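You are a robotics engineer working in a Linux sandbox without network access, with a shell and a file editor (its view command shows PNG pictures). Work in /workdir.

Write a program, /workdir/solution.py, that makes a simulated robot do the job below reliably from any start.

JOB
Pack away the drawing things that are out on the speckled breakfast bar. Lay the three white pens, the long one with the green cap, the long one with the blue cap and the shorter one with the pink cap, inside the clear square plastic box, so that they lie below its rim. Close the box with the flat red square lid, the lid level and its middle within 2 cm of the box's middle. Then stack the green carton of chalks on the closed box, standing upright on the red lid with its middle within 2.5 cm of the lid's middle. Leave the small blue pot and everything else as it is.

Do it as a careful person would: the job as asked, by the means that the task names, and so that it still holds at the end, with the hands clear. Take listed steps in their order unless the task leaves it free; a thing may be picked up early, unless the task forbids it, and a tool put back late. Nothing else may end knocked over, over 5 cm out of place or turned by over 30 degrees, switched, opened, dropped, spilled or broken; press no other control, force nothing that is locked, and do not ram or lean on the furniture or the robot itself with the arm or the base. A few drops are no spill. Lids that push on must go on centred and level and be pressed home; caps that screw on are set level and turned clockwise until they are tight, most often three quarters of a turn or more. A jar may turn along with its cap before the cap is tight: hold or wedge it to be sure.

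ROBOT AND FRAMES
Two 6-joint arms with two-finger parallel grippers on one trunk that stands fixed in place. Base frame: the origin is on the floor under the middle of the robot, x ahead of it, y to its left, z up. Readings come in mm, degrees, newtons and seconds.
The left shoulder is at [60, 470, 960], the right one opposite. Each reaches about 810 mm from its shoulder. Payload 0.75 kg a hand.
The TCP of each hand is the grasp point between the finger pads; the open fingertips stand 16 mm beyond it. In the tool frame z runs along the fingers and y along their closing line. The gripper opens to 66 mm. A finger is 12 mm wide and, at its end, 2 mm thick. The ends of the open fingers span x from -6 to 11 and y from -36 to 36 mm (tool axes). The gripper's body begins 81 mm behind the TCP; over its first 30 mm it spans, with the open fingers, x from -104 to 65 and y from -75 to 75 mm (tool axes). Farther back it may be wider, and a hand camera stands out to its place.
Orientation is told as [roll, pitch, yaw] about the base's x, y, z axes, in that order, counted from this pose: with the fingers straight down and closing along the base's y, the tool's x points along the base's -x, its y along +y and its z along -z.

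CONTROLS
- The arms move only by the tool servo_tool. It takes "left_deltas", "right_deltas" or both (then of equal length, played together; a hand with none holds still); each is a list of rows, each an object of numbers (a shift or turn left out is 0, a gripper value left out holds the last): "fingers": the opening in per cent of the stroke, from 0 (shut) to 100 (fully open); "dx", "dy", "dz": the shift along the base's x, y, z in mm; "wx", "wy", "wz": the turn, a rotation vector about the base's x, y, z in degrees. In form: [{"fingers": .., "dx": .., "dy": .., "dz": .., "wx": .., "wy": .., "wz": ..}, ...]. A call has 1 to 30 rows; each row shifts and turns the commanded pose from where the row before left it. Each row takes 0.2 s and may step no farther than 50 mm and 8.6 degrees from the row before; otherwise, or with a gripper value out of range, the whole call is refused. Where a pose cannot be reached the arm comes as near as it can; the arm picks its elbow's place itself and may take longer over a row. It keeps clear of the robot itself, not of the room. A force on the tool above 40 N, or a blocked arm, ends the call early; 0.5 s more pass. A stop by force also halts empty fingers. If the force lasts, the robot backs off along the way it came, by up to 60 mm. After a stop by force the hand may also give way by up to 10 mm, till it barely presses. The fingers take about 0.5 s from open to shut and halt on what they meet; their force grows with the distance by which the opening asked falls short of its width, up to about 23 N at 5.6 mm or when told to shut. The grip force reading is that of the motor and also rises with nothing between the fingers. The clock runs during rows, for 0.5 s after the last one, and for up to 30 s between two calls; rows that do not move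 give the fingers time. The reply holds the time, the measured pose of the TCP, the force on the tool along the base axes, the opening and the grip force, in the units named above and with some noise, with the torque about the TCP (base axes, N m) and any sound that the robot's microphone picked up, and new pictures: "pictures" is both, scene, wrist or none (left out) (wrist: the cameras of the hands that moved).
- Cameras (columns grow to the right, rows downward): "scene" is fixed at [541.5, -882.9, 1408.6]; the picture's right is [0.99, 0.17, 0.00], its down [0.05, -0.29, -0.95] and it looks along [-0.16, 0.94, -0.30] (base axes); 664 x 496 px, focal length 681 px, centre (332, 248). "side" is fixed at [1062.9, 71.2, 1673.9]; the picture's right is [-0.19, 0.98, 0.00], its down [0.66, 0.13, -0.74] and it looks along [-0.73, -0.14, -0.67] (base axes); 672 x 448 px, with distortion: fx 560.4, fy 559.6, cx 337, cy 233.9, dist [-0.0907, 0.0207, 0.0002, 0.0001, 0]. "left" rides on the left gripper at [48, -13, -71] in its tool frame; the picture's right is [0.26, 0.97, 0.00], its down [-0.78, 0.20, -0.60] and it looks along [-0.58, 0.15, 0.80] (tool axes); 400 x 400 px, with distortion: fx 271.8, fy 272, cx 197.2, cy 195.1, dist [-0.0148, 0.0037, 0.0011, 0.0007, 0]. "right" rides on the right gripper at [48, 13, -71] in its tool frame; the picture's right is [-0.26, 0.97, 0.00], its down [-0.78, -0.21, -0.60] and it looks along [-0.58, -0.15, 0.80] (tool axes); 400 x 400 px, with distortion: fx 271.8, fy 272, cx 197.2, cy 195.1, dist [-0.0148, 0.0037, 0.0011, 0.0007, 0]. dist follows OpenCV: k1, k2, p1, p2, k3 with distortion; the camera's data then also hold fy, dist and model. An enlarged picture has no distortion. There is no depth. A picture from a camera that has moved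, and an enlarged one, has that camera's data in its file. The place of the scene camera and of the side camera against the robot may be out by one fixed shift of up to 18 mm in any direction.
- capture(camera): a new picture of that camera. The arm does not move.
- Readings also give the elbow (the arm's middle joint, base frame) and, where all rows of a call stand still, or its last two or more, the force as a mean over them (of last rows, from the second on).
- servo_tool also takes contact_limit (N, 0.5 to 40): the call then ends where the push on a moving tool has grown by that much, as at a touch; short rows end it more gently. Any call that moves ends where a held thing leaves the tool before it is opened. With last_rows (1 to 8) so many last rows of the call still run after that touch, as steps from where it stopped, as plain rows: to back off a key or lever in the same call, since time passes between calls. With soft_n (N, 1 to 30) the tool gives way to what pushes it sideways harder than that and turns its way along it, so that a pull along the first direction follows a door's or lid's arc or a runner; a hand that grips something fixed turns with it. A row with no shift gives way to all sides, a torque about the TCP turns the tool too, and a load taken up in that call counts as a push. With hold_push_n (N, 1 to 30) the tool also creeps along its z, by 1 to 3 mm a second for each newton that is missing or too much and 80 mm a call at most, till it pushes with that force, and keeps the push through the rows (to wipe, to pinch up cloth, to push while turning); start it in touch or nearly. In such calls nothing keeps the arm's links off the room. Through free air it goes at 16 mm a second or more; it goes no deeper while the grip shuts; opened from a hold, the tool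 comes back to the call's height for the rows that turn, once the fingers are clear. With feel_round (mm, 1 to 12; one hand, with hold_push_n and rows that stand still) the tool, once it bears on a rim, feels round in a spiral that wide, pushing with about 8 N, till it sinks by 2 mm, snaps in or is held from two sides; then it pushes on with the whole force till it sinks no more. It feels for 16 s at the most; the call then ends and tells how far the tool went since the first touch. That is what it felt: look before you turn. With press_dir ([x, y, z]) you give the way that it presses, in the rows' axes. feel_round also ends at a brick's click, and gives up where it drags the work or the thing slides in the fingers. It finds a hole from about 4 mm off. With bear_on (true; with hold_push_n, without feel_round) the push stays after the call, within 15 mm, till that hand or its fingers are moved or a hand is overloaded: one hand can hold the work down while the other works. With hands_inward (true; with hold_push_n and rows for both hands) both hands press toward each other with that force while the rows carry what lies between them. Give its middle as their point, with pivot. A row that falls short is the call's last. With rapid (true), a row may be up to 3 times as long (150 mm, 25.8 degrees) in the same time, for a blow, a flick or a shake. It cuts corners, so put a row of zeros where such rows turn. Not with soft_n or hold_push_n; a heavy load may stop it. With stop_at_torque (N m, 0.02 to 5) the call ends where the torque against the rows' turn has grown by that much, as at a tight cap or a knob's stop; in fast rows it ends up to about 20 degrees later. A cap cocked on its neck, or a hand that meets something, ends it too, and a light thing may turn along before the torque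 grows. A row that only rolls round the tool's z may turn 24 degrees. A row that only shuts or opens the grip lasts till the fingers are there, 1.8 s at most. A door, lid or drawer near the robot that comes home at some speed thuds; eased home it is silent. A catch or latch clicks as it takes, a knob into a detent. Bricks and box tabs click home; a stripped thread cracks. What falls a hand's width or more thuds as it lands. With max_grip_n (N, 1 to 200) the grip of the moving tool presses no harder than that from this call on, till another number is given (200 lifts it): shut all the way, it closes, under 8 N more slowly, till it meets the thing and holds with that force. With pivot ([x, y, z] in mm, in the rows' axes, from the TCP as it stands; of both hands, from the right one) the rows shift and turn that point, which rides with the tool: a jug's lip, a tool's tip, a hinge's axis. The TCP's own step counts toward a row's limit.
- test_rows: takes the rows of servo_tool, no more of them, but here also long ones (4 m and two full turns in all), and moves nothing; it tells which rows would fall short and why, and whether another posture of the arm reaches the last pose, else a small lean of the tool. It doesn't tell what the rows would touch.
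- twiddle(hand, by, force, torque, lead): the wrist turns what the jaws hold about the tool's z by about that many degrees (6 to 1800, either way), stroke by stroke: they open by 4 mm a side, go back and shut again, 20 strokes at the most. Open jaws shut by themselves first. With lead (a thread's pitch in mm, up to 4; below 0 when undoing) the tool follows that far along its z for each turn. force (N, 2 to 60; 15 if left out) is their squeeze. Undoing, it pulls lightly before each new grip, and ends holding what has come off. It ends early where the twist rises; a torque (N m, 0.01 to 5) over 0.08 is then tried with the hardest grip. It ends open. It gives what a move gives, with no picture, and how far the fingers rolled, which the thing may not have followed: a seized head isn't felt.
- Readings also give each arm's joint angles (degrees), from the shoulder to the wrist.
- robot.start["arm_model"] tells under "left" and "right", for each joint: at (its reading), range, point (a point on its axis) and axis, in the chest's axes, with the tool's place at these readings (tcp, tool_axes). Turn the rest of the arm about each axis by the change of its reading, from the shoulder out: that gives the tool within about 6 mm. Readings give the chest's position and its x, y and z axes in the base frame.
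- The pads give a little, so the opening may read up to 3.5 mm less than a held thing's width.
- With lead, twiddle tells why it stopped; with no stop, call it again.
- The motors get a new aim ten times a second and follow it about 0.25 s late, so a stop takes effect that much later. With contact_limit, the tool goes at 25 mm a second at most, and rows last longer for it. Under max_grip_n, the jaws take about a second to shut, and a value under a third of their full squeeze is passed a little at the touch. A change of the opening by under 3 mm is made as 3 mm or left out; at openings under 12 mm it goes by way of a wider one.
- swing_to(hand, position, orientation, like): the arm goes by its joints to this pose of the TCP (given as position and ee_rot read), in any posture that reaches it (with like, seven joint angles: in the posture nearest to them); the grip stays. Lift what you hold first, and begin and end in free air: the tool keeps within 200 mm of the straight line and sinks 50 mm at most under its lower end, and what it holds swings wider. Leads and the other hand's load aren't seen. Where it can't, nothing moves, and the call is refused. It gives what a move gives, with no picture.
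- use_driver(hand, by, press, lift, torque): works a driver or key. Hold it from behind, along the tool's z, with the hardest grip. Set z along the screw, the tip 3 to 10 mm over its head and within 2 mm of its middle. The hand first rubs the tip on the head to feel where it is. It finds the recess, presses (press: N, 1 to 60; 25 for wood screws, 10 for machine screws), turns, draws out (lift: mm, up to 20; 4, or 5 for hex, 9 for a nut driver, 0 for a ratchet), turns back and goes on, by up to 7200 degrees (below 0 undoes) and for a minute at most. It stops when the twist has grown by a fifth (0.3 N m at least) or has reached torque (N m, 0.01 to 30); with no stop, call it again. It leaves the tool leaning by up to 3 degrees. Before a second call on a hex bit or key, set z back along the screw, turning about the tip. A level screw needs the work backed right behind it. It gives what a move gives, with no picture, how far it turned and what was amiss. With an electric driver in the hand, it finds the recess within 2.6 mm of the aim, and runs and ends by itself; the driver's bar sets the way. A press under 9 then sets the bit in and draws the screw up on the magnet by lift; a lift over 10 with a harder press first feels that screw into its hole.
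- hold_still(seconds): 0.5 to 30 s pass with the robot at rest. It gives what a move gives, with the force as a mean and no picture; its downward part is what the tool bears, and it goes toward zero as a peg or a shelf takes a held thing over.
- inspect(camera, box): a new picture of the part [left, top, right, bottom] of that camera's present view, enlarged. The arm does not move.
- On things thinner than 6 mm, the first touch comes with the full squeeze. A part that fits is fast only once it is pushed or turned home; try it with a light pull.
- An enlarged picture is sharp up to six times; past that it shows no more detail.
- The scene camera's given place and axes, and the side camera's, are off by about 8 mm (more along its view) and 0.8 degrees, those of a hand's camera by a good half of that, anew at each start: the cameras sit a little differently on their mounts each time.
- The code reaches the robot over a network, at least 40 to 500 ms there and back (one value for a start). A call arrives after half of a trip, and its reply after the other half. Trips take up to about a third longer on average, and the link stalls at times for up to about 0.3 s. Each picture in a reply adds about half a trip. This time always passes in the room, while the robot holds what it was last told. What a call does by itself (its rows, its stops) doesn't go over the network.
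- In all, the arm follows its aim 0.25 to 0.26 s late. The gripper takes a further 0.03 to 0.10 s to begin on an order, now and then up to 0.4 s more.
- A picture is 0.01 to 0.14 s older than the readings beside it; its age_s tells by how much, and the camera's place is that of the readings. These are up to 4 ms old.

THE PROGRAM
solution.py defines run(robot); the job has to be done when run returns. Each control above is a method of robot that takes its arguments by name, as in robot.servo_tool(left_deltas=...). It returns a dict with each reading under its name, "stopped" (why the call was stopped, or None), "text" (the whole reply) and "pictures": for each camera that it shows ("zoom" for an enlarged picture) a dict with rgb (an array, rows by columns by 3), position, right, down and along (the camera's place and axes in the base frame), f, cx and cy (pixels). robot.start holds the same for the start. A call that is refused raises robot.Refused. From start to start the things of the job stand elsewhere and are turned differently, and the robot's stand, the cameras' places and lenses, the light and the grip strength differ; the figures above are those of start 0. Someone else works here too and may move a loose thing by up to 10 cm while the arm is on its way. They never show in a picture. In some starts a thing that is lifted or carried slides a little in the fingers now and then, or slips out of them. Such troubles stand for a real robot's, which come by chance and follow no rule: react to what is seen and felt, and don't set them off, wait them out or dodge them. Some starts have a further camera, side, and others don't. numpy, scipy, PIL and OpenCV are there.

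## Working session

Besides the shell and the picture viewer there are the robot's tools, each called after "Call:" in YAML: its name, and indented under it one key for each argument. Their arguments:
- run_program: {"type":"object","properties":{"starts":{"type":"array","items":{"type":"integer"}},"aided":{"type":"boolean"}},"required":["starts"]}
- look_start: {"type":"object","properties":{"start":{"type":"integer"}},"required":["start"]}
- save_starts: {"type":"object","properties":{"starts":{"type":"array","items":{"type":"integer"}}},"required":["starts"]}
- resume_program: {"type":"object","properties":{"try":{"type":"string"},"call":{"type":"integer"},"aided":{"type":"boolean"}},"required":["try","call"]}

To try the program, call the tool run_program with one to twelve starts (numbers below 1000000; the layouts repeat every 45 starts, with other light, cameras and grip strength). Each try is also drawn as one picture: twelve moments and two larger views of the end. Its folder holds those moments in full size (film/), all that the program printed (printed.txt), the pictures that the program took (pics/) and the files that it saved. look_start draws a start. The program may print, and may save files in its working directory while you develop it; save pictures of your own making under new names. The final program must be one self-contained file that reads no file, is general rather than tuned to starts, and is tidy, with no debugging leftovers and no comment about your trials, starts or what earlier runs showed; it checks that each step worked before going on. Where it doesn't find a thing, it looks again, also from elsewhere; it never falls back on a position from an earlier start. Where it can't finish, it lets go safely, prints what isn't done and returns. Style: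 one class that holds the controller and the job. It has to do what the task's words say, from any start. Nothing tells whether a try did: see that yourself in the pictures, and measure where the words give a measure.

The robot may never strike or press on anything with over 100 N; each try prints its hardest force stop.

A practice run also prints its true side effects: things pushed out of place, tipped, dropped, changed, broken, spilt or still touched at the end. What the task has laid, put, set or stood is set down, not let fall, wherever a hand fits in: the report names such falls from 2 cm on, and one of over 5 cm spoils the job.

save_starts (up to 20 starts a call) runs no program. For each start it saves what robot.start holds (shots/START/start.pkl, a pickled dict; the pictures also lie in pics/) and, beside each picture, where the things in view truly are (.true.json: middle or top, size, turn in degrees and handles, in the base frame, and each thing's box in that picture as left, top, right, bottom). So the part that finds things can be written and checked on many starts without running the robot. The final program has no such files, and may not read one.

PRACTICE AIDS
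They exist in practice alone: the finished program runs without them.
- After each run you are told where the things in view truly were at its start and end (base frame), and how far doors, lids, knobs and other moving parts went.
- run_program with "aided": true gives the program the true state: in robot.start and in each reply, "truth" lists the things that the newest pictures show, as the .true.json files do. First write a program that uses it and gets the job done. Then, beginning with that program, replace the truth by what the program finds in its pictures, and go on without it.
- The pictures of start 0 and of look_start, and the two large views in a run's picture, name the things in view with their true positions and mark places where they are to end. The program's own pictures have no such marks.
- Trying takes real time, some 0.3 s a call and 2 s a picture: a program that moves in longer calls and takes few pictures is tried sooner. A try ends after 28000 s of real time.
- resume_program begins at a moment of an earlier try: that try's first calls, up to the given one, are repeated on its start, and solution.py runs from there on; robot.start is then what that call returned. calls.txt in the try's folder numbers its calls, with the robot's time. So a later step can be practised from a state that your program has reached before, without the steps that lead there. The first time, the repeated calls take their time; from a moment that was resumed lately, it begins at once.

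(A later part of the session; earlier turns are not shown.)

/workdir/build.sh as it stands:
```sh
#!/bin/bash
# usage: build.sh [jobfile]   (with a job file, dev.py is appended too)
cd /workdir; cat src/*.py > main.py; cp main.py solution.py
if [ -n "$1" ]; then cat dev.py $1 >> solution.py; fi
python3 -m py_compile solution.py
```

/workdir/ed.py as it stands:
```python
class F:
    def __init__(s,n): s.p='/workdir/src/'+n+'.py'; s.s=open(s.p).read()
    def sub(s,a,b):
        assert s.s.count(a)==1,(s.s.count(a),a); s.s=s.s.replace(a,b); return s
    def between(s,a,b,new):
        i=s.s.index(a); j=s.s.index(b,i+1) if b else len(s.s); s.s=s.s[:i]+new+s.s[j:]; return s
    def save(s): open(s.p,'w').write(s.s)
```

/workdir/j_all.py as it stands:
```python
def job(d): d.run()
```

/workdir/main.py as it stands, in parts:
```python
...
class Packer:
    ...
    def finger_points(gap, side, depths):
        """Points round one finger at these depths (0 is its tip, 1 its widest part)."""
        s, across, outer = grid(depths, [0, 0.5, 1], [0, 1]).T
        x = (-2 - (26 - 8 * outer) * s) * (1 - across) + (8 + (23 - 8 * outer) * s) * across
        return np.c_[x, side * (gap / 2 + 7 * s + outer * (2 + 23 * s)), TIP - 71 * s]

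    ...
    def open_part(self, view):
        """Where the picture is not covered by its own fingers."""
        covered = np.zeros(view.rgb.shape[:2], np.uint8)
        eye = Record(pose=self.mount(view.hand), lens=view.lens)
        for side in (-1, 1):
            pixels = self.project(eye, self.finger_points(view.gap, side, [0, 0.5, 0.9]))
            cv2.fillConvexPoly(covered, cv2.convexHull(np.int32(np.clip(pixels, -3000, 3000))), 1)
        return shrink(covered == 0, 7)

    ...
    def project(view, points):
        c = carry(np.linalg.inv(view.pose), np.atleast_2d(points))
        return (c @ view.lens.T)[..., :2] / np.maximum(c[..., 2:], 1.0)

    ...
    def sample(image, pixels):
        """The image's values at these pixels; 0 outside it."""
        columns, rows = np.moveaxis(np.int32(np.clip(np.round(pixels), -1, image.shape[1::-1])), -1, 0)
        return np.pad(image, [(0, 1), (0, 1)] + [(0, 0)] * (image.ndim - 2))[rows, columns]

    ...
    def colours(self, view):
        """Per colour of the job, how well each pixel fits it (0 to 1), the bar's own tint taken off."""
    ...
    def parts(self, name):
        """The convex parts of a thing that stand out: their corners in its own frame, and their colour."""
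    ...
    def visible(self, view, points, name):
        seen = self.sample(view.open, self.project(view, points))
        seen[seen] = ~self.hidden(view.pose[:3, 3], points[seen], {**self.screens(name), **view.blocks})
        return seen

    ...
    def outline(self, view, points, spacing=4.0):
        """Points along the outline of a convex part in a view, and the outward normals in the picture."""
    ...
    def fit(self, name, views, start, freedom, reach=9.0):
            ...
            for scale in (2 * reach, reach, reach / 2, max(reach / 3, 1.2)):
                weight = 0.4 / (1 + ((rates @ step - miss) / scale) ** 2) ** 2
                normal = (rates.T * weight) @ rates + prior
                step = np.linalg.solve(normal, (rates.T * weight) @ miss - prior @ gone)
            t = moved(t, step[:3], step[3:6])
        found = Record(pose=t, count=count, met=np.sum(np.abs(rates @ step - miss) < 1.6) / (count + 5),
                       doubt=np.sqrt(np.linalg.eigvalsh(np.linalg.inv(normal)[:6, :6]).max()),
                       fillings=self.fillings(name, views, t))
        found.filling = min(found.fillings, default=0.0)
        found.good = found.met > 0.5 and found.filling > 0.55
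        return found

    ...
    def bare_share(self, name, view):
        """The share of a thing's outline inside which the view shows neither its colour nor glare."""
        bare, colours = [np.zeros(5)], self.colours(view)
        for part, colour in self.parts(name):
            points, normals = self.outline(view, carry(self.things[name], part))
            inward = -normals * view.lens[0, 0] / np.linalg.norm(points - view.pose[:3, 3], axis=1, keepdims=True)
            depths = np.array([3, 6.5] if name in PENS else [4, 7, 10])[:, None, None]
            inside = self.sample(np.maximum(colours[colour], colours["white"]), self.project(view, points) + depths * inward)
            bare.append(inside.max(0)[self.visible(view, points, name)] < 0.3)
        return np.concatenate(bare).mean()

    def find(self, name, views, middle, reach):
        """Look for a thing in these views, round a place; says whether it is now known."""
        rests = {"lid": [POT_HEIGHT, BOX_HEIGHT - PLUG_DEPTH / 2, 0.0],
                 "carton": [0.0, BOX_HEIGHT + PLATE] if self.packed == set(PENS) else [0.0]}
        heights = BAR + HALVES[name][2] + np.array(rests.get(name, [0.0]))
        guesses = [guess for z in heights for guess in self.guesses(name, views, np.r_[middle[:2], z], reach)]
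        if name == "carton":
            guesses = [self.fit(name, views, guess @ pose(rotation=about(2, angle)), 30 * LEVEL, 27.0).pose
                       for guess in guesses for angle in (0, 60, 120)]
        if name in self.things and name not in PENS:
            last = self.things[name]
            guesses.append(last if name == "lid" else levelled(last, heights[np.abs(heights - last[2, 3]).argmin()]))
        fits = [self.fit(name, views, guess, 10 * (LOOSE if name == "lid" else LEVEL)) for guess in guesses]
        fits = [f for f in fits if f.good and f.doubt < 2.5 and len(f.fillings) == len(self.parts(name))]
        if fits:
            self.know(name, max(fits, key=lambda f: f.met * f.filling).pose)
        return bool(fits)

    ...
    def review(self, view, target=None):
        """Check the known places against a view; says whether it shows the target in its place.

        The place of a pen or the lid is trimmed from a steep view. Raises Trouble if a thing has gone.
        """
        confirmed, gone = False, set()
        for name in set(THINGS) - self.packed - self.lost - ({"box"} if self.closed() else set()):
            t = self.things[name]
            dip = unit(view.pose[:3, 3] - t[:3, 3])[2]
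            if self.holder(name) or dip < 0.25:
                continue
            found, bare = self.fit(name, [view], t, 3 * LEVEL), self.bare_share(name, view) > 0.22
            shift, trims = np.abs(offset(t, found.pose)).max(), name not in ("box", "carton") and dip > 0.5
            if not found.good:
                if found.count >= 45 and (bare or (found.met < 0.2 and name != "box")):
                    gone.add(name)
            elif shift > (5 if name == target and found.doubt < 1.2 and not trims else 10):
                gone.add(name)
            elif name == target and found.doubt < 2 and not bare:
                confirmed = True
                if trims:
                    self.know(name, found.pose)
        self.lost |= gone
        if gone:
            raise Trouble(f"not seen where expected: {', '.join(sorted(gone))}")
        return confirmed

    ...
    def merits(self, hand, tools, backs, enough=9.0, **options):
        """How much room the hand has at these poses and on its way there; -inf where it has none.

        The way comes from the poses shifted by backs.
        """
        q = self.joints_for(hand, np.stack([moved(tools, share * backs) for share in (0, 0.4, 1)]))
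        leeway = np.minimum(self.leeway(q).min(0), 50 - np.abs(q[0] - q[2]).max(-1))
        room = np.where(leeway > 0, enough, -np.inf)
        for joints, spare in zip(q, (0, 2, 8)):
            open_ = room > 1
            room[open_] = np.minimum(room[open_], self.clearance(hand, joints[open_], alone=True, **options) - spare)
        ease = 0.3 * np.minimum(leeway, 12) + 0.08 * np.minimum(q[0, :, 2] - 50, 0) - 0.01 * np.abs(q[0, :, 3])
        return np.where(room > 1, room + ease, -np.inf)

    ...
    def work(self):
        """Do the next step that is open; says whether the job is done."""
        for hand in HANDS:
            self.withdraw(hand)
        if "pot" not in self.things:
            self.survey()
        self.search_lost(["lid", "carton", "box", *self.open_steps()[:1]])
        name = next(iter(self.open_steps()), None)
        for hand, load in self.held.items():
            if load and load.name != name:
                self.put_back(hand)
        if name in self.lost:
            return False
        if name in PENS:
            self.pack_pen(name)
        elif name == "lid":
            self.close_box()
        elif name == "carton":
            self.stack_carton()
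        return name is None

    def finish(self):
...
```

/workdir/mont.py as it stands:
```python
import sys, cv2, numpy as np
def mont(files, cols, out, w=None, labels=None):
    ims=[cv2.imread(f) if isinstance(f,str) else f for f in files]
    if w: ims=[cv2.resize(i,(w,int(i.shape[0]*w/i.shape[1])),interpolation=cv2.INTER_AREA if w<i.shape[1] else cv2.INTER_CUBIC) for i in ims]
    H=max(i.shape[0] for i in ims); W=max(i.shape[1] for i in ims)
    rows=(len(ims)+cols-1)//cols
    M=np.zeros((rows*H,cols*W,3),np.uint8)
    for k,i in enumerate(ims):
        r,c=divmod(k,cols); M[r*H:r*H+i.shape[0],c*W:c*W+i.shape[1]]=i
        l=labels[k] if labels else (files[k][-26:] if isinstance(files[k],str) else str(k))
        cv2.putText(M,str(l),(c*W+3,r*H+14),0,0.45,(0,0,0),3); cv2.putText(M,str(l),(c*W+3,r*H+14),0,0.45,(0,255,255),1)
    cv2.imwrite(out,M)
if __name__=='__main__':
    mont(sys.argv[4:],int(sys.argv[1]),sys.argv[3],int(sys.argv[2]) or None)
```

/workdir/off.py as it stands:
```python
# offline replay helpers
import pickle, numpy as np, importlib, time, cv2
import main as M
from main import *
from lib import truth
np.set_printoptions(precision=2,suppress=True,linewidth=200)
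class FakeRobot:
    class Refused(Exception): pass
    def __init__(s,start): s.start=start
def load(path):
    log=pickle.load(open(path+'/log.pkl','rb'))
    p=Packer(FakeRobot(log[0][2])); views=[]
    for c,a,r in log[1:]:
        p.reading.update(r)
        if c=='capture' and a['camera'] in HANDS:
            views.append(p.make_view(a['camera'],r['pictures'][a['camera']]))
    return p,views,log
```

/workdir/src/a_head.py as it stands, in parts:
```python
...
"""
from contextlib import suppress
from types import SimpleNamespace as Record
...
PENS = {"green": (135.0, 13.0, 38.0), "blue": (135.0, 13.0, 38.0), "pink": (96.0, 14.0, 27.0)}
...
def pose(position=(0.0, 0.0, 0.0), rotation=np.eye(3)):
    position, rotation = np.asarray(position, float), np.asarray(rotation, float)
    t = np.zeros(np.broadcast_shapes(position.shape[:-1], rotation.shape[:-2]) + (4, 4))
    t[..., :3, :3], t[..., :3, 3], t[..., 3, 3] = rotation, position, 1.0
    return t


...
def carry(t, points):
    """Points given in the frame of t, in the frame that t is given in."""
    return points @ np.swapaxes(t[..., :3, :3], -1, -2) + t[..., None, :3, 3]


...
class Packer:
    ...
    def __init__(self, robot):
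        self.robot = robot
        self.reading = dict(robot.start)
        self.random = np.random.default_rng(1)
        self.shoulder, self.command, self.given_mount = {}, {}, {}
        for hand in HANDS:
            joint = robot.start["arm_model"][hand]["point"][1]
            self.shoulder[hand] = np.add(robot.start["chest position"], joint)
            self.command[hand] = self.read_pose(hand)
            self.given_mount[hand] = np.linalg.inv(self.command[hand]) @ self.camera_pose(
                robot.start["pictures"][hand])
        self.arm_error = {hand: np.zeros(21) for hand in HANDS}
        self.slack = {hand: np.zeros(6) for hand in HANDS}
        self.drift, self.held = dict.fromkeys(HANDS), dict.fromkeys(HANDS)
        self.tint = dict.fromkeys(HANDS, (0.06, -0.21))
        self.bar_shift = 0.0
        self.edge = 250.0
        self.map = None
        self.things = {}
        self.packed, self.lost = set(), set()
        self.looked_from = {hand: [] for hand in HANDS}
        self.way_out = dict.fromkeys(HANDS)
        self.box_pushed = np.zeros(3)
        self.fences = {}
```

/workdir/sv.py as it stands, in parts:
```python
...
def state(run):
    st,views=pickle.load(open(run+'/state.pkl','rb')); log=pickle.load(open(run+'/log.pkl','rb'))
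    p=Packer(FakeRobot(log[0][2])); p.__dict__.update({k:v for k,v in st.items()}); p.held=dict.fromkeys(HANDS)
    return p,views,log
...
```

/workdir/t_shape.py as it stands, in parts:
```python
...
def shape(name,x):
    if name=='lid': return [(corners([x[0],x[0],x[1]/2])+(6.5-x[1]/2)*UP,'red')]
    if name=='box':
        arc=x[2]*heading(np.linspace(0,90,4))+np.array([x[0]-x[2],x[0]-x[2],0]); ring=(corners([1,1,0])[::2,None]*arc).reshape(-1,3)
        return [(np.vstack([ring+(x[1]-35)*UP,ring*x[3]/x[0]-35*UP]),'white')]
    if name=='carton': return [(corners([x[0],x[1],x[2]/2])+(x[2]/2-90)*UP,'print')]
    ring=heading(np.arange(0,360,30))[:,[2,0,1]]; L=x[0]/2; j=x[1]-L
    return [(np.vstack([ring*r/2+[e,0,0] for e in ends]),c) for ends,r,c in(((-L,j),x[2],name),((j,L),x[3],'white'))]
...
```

View /workdir/v/sv.png

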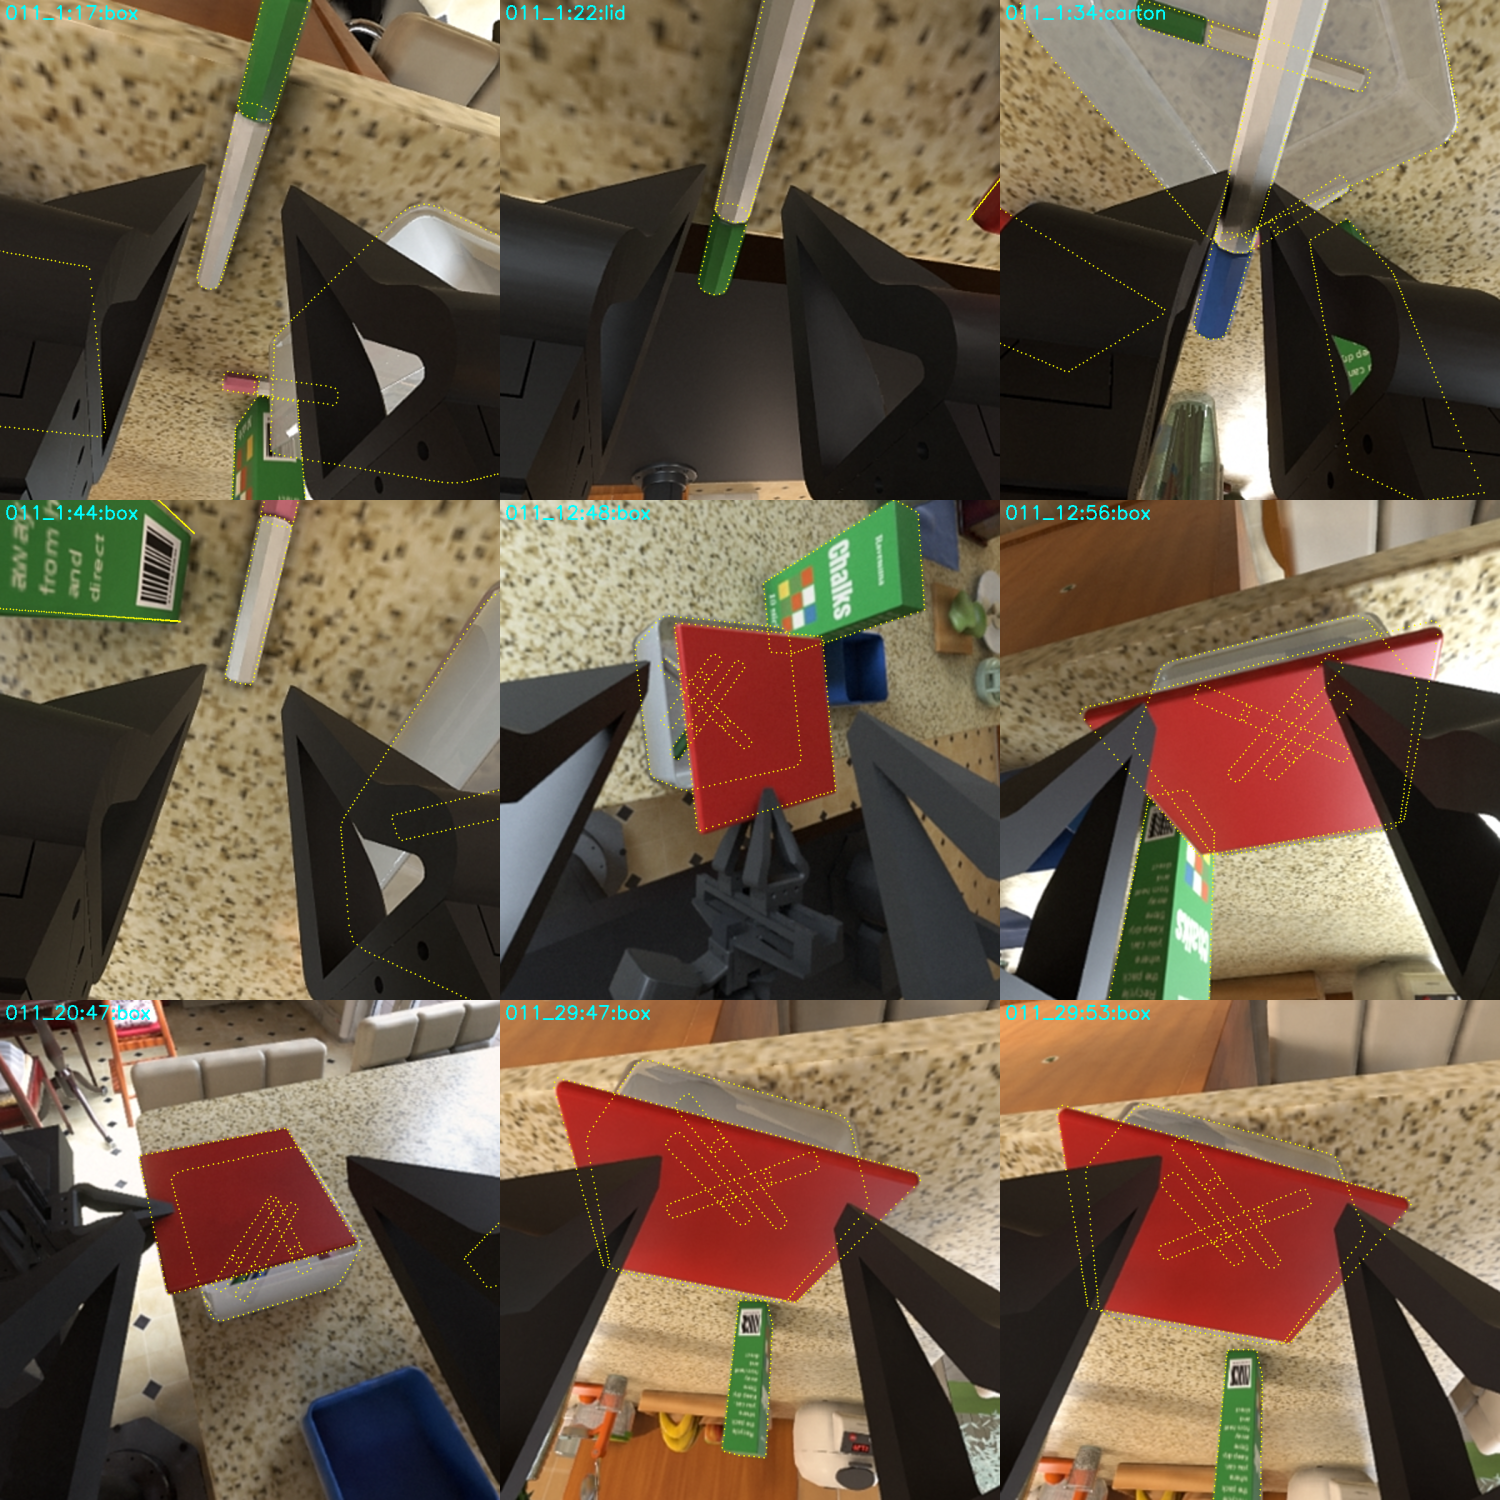

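```bash
cd /workdir; cat > t_m.py <<'E'
from sv import *
p,views,log=state('runs/011_start1'); p2,views2,_=state('runs/011_start29')
ims=[]
for pp,v in [(p,views[i][1]) for i in (17,28,30,40)]+[(p2,views2[i][1]) for i in (20,21,47,48)]:
    im=np.uint8(255*(v.rgb/255.)**0.55); c,_=cv2.findContours(np.uint8(pp.open_part(v)),cv2.RETR_LIST,cv2.CHAIN_APPROX_NONE); cv2.drawContours(im,c,-1,(255,255,0),1)
    cv2.putText(im,'%s %.0f'%(v.hand,v.gap),(8,30),0,.8,(0,255,255),2); ims.append(im)
cv2.imwrite('v/sv.png',np.vstack([np.hstack(ims[:4]),np.hstack(ims[4:])])[...,::-1])
E
python3 t_m.py; grep -n -v -e '> review' -e '< review' runs/011_start23/dev.txt | sed -n '/t18[0-9] /,/t25[0-9] /p' | cut -c1-220 | head -70; cat lg.py
```

```text
93:[78 t185 w484]   gap left 66.0 -> 66.0 0.2
94:[79 t185 w485]   snap left #27 True [-0.2  0.2 -0.5 -0.1 -0.  -0. ] q [ 43  10  77  11  91 -12]
95:[79 t185 w485]   > cap_in_box blue
96:[79 t185 w485]   < cap_in_box True
97:[79 t185 w485]   know blue [327.7 148.  919.5] yaw -55.4 tilt 0.0 [  0.    0.  -19.2  10.6   7.4  -0. ]
98:[79 t185 w485]  > pack_pen pink
99:[79 t185 w485]   > plan_pen pink
100:[79 t185 w486]   < plan_pen merit 8.0 left
101:[79 t185 w486]   > take
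102:[80 t193 w499]    > verify pink left
103:[81 t193 w500]     snap left #28 True [-0.5 -0.  -0.7 -0.   0.1  0. ] q [ 46  46  32 -10  93 136]
105:[81 t193 w500]      know pink [496.9  99.7 917. ] yaw 89.6 tilt 0.0 [-0.2 -0.1 -0.  -0.  -0.   0.2]
107:[82 t195 w503]    gap left 27.0 -> 27.0 0.0
108:[83 t196 w506]    settle left [-0.  -1.   0.8 -0.1 -0.1 -0.1] -> [-0.  -1.   0.8 -0.1 -0.1 -0.1] 0
109:[84 t196 w507]    snap left #29 True [-0.6 -0.2 -0.8  0.   0.1 -0. ] q [ 46  46  37 -10  89 136]
111:[84 t196 w507]     know pink [496.9  99.8 917. ] yaw 89.5 tilt 0.0 [-0.   0.1 -0.  -0.  -0.  -0.1]
113:[86 t199 w512]    settle left [-0.8  0.3 -5.4  0.3  0.4 -0.2] -> [ 0.1 -0.6  7.4 -0.4 -0.5 -0.1] 1
114:[86 t199 w512]   < take TROUBLE the left hand did not get to its place
115:[86 t199 w512]  < pack_pen TROUBLE the left hand did not get to its place
116:[87 t202 w518]  > pack_pen pink
117:[87 t202 w518]   > plan_pen pink
118:[87 t202 w519]   < plan_pen merit 7.9 left
119:[87 t202 w519]   > take
120:[88 t206 w527]    gap left 66.0 -> 66.0 0.1
121:[89 t207 w529]    > verify pink left
122:[90 t207 w530]     snap left #30 True [-0.7 -0.1 -0.7 -0.   0.1  0. ] q [ 46  47  33 -10  93 136]
124:[90 t207 w530]      know pink [496.8  99.7 917. ] yaw 89.6 tilt 0.0 [-0.1 -0.1 -0.  -0.  -0.   0.1]
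126:[91 t209 w533]    gap left 27.0 -> 27.0 0.0
127:[92 t211 w536]    !! [] stopped in row 4 (left hand): the force on the tool passed its limit at 40 N (the readings are from after the stop); the commanded pose is now the measured one
128:[92 t211 w536]   < take TROUBLE the left arm was stopped on its way
129:[92 t211 w536]  < pack_pen TROUBLE the left arm was stopped on its way
130:[93 t212 w539]  > pack_pen pink
131:[93 t212 w539]   > plan_pen pink
132:[93 t212 w540]   < plan_pen merit 7.8 left
133:[93 t212 w540]   > take
134:[94 t215 w547]    gap left 66.0 -> 66.0 0.1
135:[95 t216 w549]    > verify pink left
136:[96 t216 w550]     snap left #31 True [-0.8 -0.1 -0.2 -0.1  0.   0.1] q [ 46  46  32 -10  94 136]
138:[96 t216 w550]      know pink [496.8  99.9 917. ] yaw 89.6 tilt 0.0 [ 0.   0.2 -0.  -0.  -0.  -0. ]
140:[97 t218 w554]    gap left 27.0 -> 27.0 0.0
141:[99 t222 w562]    !! [] stopped in row 2 (left hand): the force on the tool passed its limit at 40 N (the readings are from after the stop); the commanded pose is now the measured one
142:[99 t222 w562]   < take TROUBLE the left arm was stopped on its way
143:[99 t222 w562]  < pack_pen TROUBLE the left arm was stopped on its way
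144:[100 t223 w564]  > pack_pen pink
145:[100 t223 w564]   > plan_pen pink
146:[100 t223 w566]   < plan_pen merit 7.8 left
147:[100 t223 w566]   > take
148:[101 t226 w572]    gap left 66.0 -> 66.0 0.1
149:[102 t227 w574]    > verify pink left
150:[103 t227 w575]     snap left #32 True [-0.6  0.1 -0.9 -0.   0.1  0.1] q [ 46  47  32 -10  93 136]
152:[103 t227 w575]      know pink [496.8  99.8 917. ] yaw 89.6 tilt 0.0 [-0.  -0.1 -0.  -0.  -0.   0. ]
154:[104 t229 w579]    gap left 27.0 -> 27.0 0.1
155:[105 t230 w582]    settle left [-1.  -0.5 -0.3 -0.1  0.2 -0.5] -> [-1.  -0.5 -0.3 -0.1  0.2 -0.5] 0
156:[106 t230 w584]    snap left #33 True [-0.7 -0.1 -0.7  0.1  0.1  0. ] q [ 46  47  36 -10  89 137]
158:[106 t230 w584]     know pink [496.8  99.7 917. ] yaw 89.5 tilt 0.0 [ 0.  -0.1 -0.  -0.  -0.  -0.1]
160:[109 t235 w593]    settle left [-0.8  0.2 -6.   0.2  0.2  0.1] -> [-0.2 -0.7 -1.6  0.  -0.1 -0.2] 2
161:[110 t235 w594]    snap left #34 True [-0.8 -0.2 -0.5 -0.   0.1 -0. ] q [ 45  46  40 -10  86 137]
163:[110 t235 w594]     know pink [496.8 100.  917. ] yaw 89.5 tilt 0.0 [-0.   0.3 -0.  -0.  -0.  -0. ]
165:[111 t237 w598]    settle left [-0.1  0.8 -0.9  0.1  0.4 -0.2] -> [-0.1  0.8 -0.9  0.1  0.4 -0.2] 0
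166:[112 t238 w600]    gap left 0 -> 12.6 22.3
167:[114 t242 w609]   !! [] stopped in row 3 (left hand): the force on the tool passed its limit at 40 N (the readings are from after the stop); the commanded pose is now the measured one
168:[114 t242 w609]  < pack_pen TROUBLE the left arm was stopped on its way
169:[114 t242 w609]  > pack_pen pink
170:[115 t246 w618]   > verify box left
171:[116 t246 w620]    snap left #35 True [-0.6  0.  -0.1  0.   0.1 -0. ] q [45 10 80 17 83 82]
174:[117 t248 w625]   settle left [ 0.2 -1.1 -1.  -0.3 -0.   0.2] -> [ 0.2 -1.1 -1.  -0.3 -0.   0.2] 0
175:[118 t248 w626]   snap left #36 True [-0.4 -0.2  0.2 -0.   0.1 -0.1] q [44 10 86 18 77 79]
178:[119 t251 w634]   settle left [-0.4  0.4 -1.1 -0.1  0.2 -0.2] -> [-0.4  0.4 -1.1 -0.1  0.2 -0.2] 0
# usage: lg.py run from to   prints calls
import sys,pickle,numpy as np
np.set_printoptions(precision=1,suppress=True,linewidth=220)
log=pickle.load(open(sys.argv[1]+'/log.pkl','rb'))
last={}
for i,(c,a,r) in enumerate(log):
    ch=[]
    for t in r.get('truth') or []:
        if t['name'] in ('food box lid','chalks box','food box','green felt pen','blue felt pen','pink marker pen','snack pot'):
            v=(*t['centre'],t['yaw'],t.get('tilt'))
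            if last.get(t['name'])!=v: ch.append((t['name'],v))
            last[t['name']]=v
    if not int(sys.argv[2])<=i<=int(sys.argv[3]): continue
    h=[k[:-7] for k in a if k.endswith('_deltas')]
    if h:
        h=h[0]; rows=a[h+'_deltas']; d=np.sum([[x.get(k,0) for k in ('dx','dy','dz','wx','wy','wz')] for x in rows],0)
        print(i,'t%.0f'%r['time'],h,len(rows),d,'fing' if 'fingers' in rows[0] else '','pos',np.array(r[h+'_position']),np.array(r[h+'_ee_rot']),'F',np.array(r[h+'_wrist_force']),'gap',r[h+'_finger_gap'],(r['stopped'] or '')[:60],[l for l in r['text'].split('\n') if 'sound' in l or 'heard' in l],ch or '')
    else: print(i,c,a,ch or '')
```

View /workdir/v/sv.png

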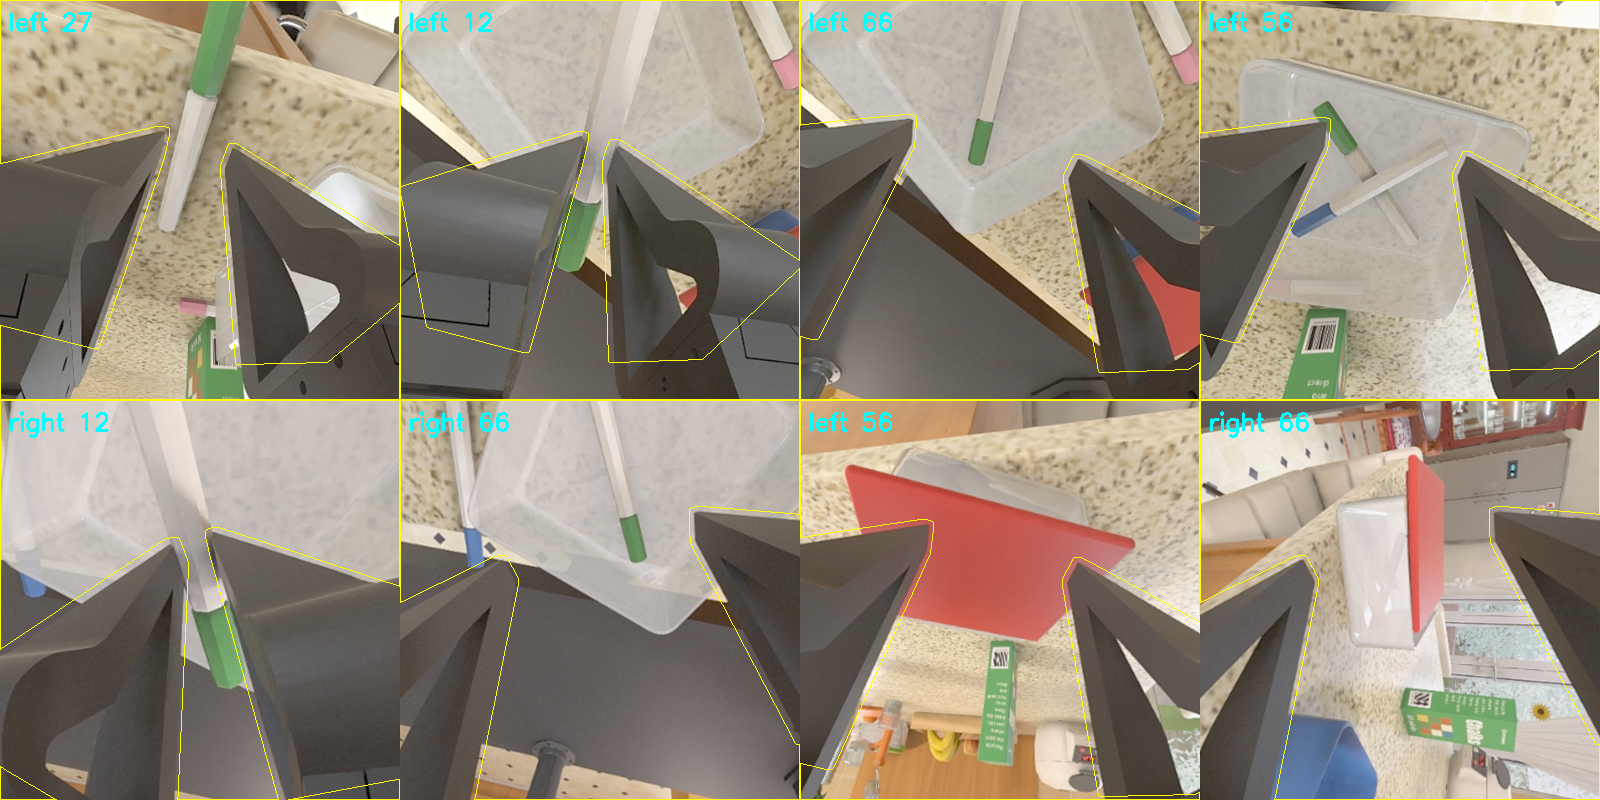

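```bash
cd /workdir; python3 lg.py runs/011_start23 80 115 | grep -v capture | cut -c1-200; python3 lg.py runs/011_start20 180 194 | cut -c1-220; grep -n -v -e '> review' -e '< review' runs/011_start20/dev.txt | sed -n '/\[17[0-9] /,/\[19[5-9] /p' | cut -c1-200 | head -50
```

```text
80 t193 left 27 [150.6 -80.1 -84.2   1.6  -6.6 146.5]  pos [485.7  75.5 987.8] [-12.7  -1.2  91. ] F [-18.4  20.3  -6.7] gap 66.0  [] 
82 t195 left 2 [0. 0. 0. 0. 0. 0.] fing pos [486.8  74.5 987.7] [-12.9  -1.   90.9] F [ 4.3 -4.1  5.2] gap 27.0  [] 
83 t196 left 4 [ 6.7  4.9 -6.8 -0.9 -0.9  0.6]  pos [491.7  77.3 965.4] [-12.7  -1.3  91.4] F [ 21.7 -22.9   7.2] gap 27.0  [] 
85 t198 left 4 [  3.7  -1.6 -27.9   0.4   0.5  -0.4]  pos [495.6  76.2 950.9] [-13.2  -0.8  91.3] F [  9.9 -11.    7.7] gap 27.0  [] 
86 t199 left 2 [ -0.9   0.  -16.2   1.1   1.2  -0.5]  pos [494.7  77.1 938.1] [-12.3  -1.6  91.2] F [-23.6  22.3  -6.9] gap 27.0  [] 
87 t202 left 9 [-10.3  -4.6  58.1  -1.1  -1.2  -0.7]  pos [486.6  74.  989.5] [-12.8  -1.   90.6] F [-17.8  19.1  -9.4] gap 27.0  [] 
88 t206 left 2 [0. 0. 0. 0. 0. 0.] fing pos [486.1  74.1 990.2] [-12.8  -1.1  90.6] F [-15.   15.6  -8.2] gap 66.0  [] 
89 t207 left 2 [ 4.5  5.5 -0.6 -0.3 -0.2  1.4]  pos [489.2  76.1 982.2] [-12.8  -1.2  91.3] F [ 19.8 -20.1   8.3] gap 66.0  [] 
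91 t209 left 2 [0. 0. 0. 0. 0. 0.] fing pos [489.5  76.5 983. ] [-12.9  -1.3  91.4] F [-1.9  1.  -2.8] gap 27.0  [] 
92 t211 left 4 [ 1.8 -0.4 -3.  -1.2 -0.8 -0.2]  pos [490.4  77.1 979.9] [-12.9  -0.9  91.4] F [-0.5  1.5  0.7] gap 27.0 stopped in row 4 (left hand): the force on the tool passed i [] 
93 t212 left 2 [-1.3 -2.2 -7.1  1.2  0.7 -0.2]  pos [486.6  77.8 968.7] [-12.3  -2.1  91.2] F [-18.2  19.5  -9.2] gap 27.0  [] 
94 t215 left 2 [0. 0. 0. 0. 0. 0.] fing pos [486.8  77.3 969.8] [-12.4  -1.9  91.2] F [-3.8  3.9 -1.5] gap 66.0  [] 
95 t216 left 2 [ 2.2  0.1 17.1 -0.8 -0.3  0.3]  pos [487.1  77.3 989. ] [-12.7  -1.1  91.2] F [-22.4  21.3 -10.3] gap 66.0  [] 
97 t218 left 2 [0. 0. 0. 0. 0. 0.] fing pos [487.6  76.8 990.1] [-12.9  -0.8  91.2] F [ 5.8 -7.8  5.3] gap 27.0  [] 
98 t221 left 8 [  5.8   1.4 -28.5   0.7   0.3   0.5]  pos [493.8  77.8 969.8] [-12.8  -1.3  91.6] F [ 3.5 -4.5  6.8] gap 27.0  [] 
99 t222 left 2 [-4.3 -2.5 20.8 -1.8 -1.6 -0.6]  pos [492.3  77.  964.8] [-12.8  -1.5  91.3] F [-21.2  22.5  -9.1] gap 27.0 stopped in row 2 (left hand): the force on the tool passed i [] 
100 t223 left 4 [-7.5 -0.2 39.4 -1.7 -1.  -0.5]  pos [487.3  77.2 982.1] [-12.3  -1.3  90.9] F [-1.3  2.  -9.6] gap 27.0  [] 
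101 t226 left 2 [0. 0. 0. 0. 0. 0.] fing pos [486.3  75.9 983.9] [-12.5  -1.2  90.8] F [ 12.1 -12.7  -1.2] gap 66.0  [] 
102 t227 left 2 [  5.1   0.7 -22.    1.9   1.3   0.9]  pos [488.6  75.6 986.1] [-12.8  -0.9  91.4] F [-25.2  24.7 -10.7] gap 66.0  [] 
104 t229 left 2 [0. 0. 0. 0. 0. 0.] fing pos [488.9  76.6 986.2] [-12.7  -1.   91.4] F [-24.   23.8  -9.5] gap 27.0  [] 
105 t230 left 4 [ 2.9  1.5  1.  -1.3 -1.6  0.1]  pos [492.6  76.7 966.7] [-13.   -1.3  91.7] F [ 25.7 -27.1   7. ] gap 27.0  [] 
107 t232 left 4 [  3.   -1.2 -21.2  -0.3   0.3  -0.8]  pos [495.7  76.1 951.4] [-13.   -0.9  91. ] F [ 20.4 -21.8   5.8] gap 27.0  [] 
108 t234 left 2 [-1.  -0.5 -6.   0.2  0.2  0.1]  pos [495.   76.9 940.7] [-12.6  -1.2  90.8] F [ 23.9 -25.8   5.3] gap 27.0  [] 
109 t235 left 2 [-0.3 -1.6  8.7 -0.3 -0.5  0.2]  pos [495.1  77.  947. ] [-12.7  -1.1  91.3] F [-5.5  7.3 -8.4] gap 27.0  [] 
111 t237 left 4 [  3.4   1.1 -48.4   2.1   1.8  -0.3]  pos [497.7  75.8 928.4] [-13.2  -1.1  91.2] F [ 12.4 -15.   16.7] gap 27.4  [] 
112 t238 left 2 [0. 0. 0. 0. 0. 0.] fing pos [497.8  75.9 927.5] [-13.2  -1.1  91.2] F [-11.5  12.5   1.7] gap 12.6  [] [('pink marker pen', (499.0, 102.0, 918.0, 0.0, 90))]
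113 t240 left 9 [-11.4  -1.6  62.3  -0.4   0.4  -0.3]  pos [487.9  76.1 981.9] [-12.3  -1.4  91.1] F [-24.6  25.3 -10.8] gap 12.5  [] [('pink marker pen', (490.0, 103.0, 973.0, 0.0, 90))]
114 t242 left 15 [-162.7   50.5   93.9  -15.2    7.6  -55.2]  pos [482.1  76.9 986.1] [-11.8  -0.9  89.2] F [-18.6  20.3  -7.7] gap 12.5 stopped in row 3 (left hand): the force on the tool passed i []
115 t246 left 15 [-157.6   47.5   79.8  -14.1    8.   -53.6]  pos [ 330.   120.4 1056.3] [-10.   16.   36.6] F [ 13.9 -15.5   4.3] gap 12.5  [] [('pink marker pen', (349.0, 131.0, 1042.0, -51.0, 73))]
180 capture {'camera': 'right'} 
181 t390 left 8 [25.   0.7 -7.7 -0.3 -0.3 -0.1]  pos [ 656.5   68.8 1076.5] [-92.6 -87.6  92.7] F [-23.1  21.2  -1.3] gap 61.9  [] 
182 capture {'camera': 'right'} 
183 t392 left 4 [21.9  0.  -4.9 -0.1 -0.1 -0.2]  pos [ 678.2   69.4 1071.2] [-97.  -87.3  96.7] F [-25.2  22.8  -1.1] gap 61.9  [] 
184 capture {'camera': 'right'} 
185 t395 left 2 [0. 0. 0. 0. 0. 0.] fing pos [ 679.1   68.7 1070.6] [-96.2 -87.3  95.9] F [-13.3  12.6   0. ] gap 39.4  [] 
186 t396 left 3 [-3.   2.8 33.2 -1.  -1.1 -0. ]  pos [ 679.3   69.  1080.6] [-84.9 -87.5  84.7] F [-15.1  13.4  -6.9] gap 39.4  [] [('chalks box', (686.0, 69.0, 1010.0, 0.0, 0))]
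187 t403 right 29 [-285.  -263.3 -154.5 -113.2  -27.3   96.2]  pos [ 213.9 -401.2 1166.4] [  0.  -11.3  24.5] F [7.5 2.4 5.7] gap 66.0  [] [('chalks box', (687.0, 69.0, 1013.0, 0.0, 0))]
188 t404 left 20 [-259.7  102.3   81.    -1.3    2.2   29.4]  pos [ 671.6   68.4 1076.5] [-66.2 -87.7  67. ] F [-18.1  16.4  -2.6] gap 39.4 stopped in row 3 (left hand): the force on the tool passed i [] [('chalks box', 
189 t409 left 20 [-251.1  105.    92.8   -1.8    0.7   28.3]  pos [ 425.2  167.1 1166.9] [-70.5 -88.3  99.6] F [ 5.8 -9.4 -4.9] gap 39.4  [] [('chalks box', (431.0, 171.0, 1097.0, 29.0, 1))]
190 t415 right 24 [ 81.8 346.1  35.4 -58.7 -60.4  97.6]  pos [ 295.9  -57.2 1195.5] [-63.3  30.6 126.4] F [ -2.4 -13.1  -6.5] gap 66.0  [] [('chalks box', (431.0, 172.0, 1098.0, 29.0, 1))]
191 capture {'camera': 'right'} 
192 t418 right 13 [106.9  21.  -46.5  -0.3   3.8  25. ]  pos [ 401.4  -34.3 1154.9] [-60.9  29.8 153.2] F [-0.9  2.   6.4] gap 66.0  [] [('chalks box', (430.0, 172.0, 1099.0, 29.0, 1))]
193 capture {'camera': 'right'} 
194 t420 left 3 [ -0.5  -1.6 -10.   -2.2   0.9  -0.5]  pos [ 423.2  167.8 1161.2] [-59.  -85.8  88.2] F [  7.4 -15.8   0.5] gap 39.4  [] [('chalks box', (429.0, 169.0, 1091.0, 29.0, 1))]
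256:[170 t363 w910]    snap left #57 True [ 0.3 -0.5  0.7 -0.1 -0.  -0.1] q [  49  -22   96  -25   62 -139]
257:[170 t363 w910]    know box [429.7 177.6 945. ] yaw 0.7 tilt 0.0 [ 2.3  0.1  0.  -0.   0.   0.3]
258:[170 t363 w910]    know lid [429.7 176.7 981.3] yaw 0.7 tilt 0.2 [ 2.3  0.1  0.3  0.1 -0.1  0.3]
259:[172 t366 w919]    snap left #58 True [ 0.4  0.1 -0.  -0.1 -0.1 -0.1] q [  71    6   81  -54   86 -121]
260:[172 t366 w920]    know box [429.2 176.8 945. ] yaw 0.7 tilt 0.0 [-0.6 -0.9  0.  -0.  -0.   0. ]
261:[172 t366 w920]    know lid [430.1 176.8 981.3] yaw 90.7 tilt 0.4 [ 0.3  0.   0.   0.   0.5 90. ]
262:[172 t366 w920]  > stack_carton
263:[172 t366 w920]   > plan_carton
264:[172 t366 w920]   < plan_carton merit 12.6 left
265:[172 t366 w920]   > take 12.0
266:[174 t376 w939]    > verify carton left
267:[175 t376 w940]     snap left #59 False  q [ 49  40  62 -99  50 107]
270:[177 t383 w952]     snap right #60 True [-0.3  0.2 -0.4  0.1  0.1  0.1] q [ 31   8  55  22  51 145]
273:[178 t385 w955]    gap left 62.0 -> 61.9 0.1
274:[179 t387 w959]    settle left [ 0.1  0.4 -1.1 -0.3 -0.2 -0.1] -> [ 0.1  0.4 -1.1 -0.3 -0.2 -0.1] 0
275:[180 t387 w960]    snap right #61 True [-0.4  0.3 -0.5  0.1  0.1  0.1] q [ 31   8  55  22  50 145]
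278:[181 t390 w965]    settle left [ 0.8 -0.3  0.6 -0.1  0.  -0.1] -> [ 0.8 -0.3  0.6 -0.1  0.  -0.1] 0
279:[182 t390 w966]    snap right #62 True [-0.2  0.1 -0.6  0.   0.1  0.1] q [ 31   8  55  22  50 145]
282:[183 t392 w970]    settle left [ 0.5 -0.8 -0.5  0.1  0.2  0.3] -> [ 0.5 -0.8 -0.5  0.1  0.2  0.3] 0
283:[184 t392 w971]    snap right #63 True [-0.1  0.2 -0.6  0.   0.1  0.1] q [ 31   8  55  22  50 145]
286:[185 t395 w977]    gap left 0 -> 39.4 9.9
287:[186 t396 w981]   > lower left lid
288:[188 t404 w1001]    !! [] stopped in row 3 (left hand): the force on the tool passed its limit at 40 N (the readings are from after the stop); the commanded pose is now the measured one
289:[188 t404 w1001]   < lower TROUBLE the left arm was stopped on its way
290:[188 t404 w1001]  < stack_carton TROUBLE the left arm was stopped on its way
291:[188 t404 w1001]  > stack_carton
292:[188 t404 w1001]   > lower left lid
293:[191 t415 w1027]    snap right #64 True [ 0.9  0.  -0.6  0.   0.1 -0. ] q [ 79  -2  90 -62  61 -50]
294:[191 t415 w1027]    > watch left
295:[191 t415 w1027]    < watch False
296:[193 t418 w1039]    snap right #65 True [ 0.3  0.4 -0.1 -0.1  0.2  0.2] q [  54    3   91  -15   22 -107]
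297:[193 t418 w1039]    > watch left
298:[193 t418 w1039]    < watch True
300:[193 t418 w1039]     know box [429.4 176.8 945. ] yaw 0.9 tilt 0.0 [ 0.2  0.   0.  -0.   0.   0.1]
301:[193 t418 w1039]     know lid [430.3 176.8 981.3] yaw 90.9 tilt 0.4 [ 0.2  0.  -0.  -0.  -0.   0.1]
303:[195 t421 w1046]    settle left [-0.5  0.  -1.9  0.1  0.3  0.1] -> [-0.1  0.5  0.3  0.2 -0.1  0.1] 1
```

```bash
cd /workdir; cat t_rev2.py; cat > /tmp/e1.py <<'E'
import sys; sys.path.insert(0,'/workdir')
from ed import F
F('c_map').sub('''            pixels = self.project(eye, self.finger_points(view.gap, side, [0, 0.5, 0.9]))
''','''            base = [[-27, side * (view.gap / 2 + 6), -75], [20, side * (view.gap / 2 + 17), -33]]
            pixels = self.project(eye, np.vstack([self.finger_points(view.gap, side, [0, 0.5, 0.9]), base]))
            pixels = np.vstack([pixels, np.array(covered.shape[::-1]) * [0.5 + side, 1]])
''').save()
F('d_find').between('''        bare, colours = [np.zeros(5)]''','''    def find(self''','''        bare, colours = [np.zeros(5)], self.colours(view)
        for part, colour in self.parts(name):
            points, normals = self.outline(view, carry(self.things[name], part))
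            depths = np.array([3, 6.5] if name in PENS else [4, 7, 10])[:, None, None]
            inner = points - depths * (normals @ view.pose[:3, :2].T)
            inside = self.sample(np.maximum(colours[colour], colours["white"]), self.project(view, inner))
            bare.append(inside.max(0)[self.visible(view, inner, name).all(0)] < 0.3)
        return np.concatenate(bare).mean()

''').sub('min(found.fillings, default=0.0)','min(found.fillings, default=1.0)').sub('''        self.lost |= gone
''','''        gone = {name for name in gone if self.alarms[name] < 2}
        self.alarms.update(gone)
        self.lost |= gone
''').sub('''The place of a pen or the lid is trimmed from a steep view. Raises Trouble if a thing has gone.
''','''The place of a pen or the lid is trimmed from a steep view. Raises Trouble if a thing seems to
        have gone, twice a step at the most: after that it is the view that misleads.
''').save()
F('a_head').sub('''from contextlib''','''from collections import Counter
from contextlib''').sub('''        self.looked_from =''','''        self.alarms = Counter()
        self.looked_from =''').save()
F('g_carton').sub('''        return name is None
''','''        self.alarms.clear()
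        return name is None
''').save()
F('e_job').sub('''0.08 * np.minimum(q[0, :, 2] - 50, 0)''','''-0.008 * np.minimum(q[..., 2].min(0) - 55, 0) ** 2''').sub('''12) + -0.008''','''12) - 0.008''').save()
E
python3 /tmp/e1.py; ./build.sh j_all.py; python3 t_m.py
```

```text
import pickle,numpy as np
rows=pickle.load(open('v/rev.pkl','rb'))
def verdict(n,c,m,met,fill,doubt,shift,dip,placed):
    miss=m/c
    if met>0.5 and miss<0.22 and shift<7 and fill>0.55: return 'ok' if doubt<2 else '?'
    if c>=30 and dip>0.25 and ((miss>0.22 and met<0.5) or (met<0.2 and n!='box') or (met>0.5 and shift>9)): return 'gone'
    return '?'
for n in ('lid','carton','box','green','blue','pink'):
    for disp in (0,1):
        R=[r for r in rows if r[2]==n and r[3]==disp]; V=[verdict(n,*r[4:]) for r in R]
        print(n,disp,{k:V.count(k) for k in ('ok','?','gone')},[(r[0][-4:],r[1],np.round(np.array(r[4:],float),2).tolist()) for r,v in zip(R,V) if v==('gone','ok')[disp]])
print([(r[0][-4:],r[1],np.round(np.array(r[4:],float),2).tolist()) for r in rows if r[2]=='box' and r[3]==0 and (r[9]>5 or r[6]<0.2)])
```

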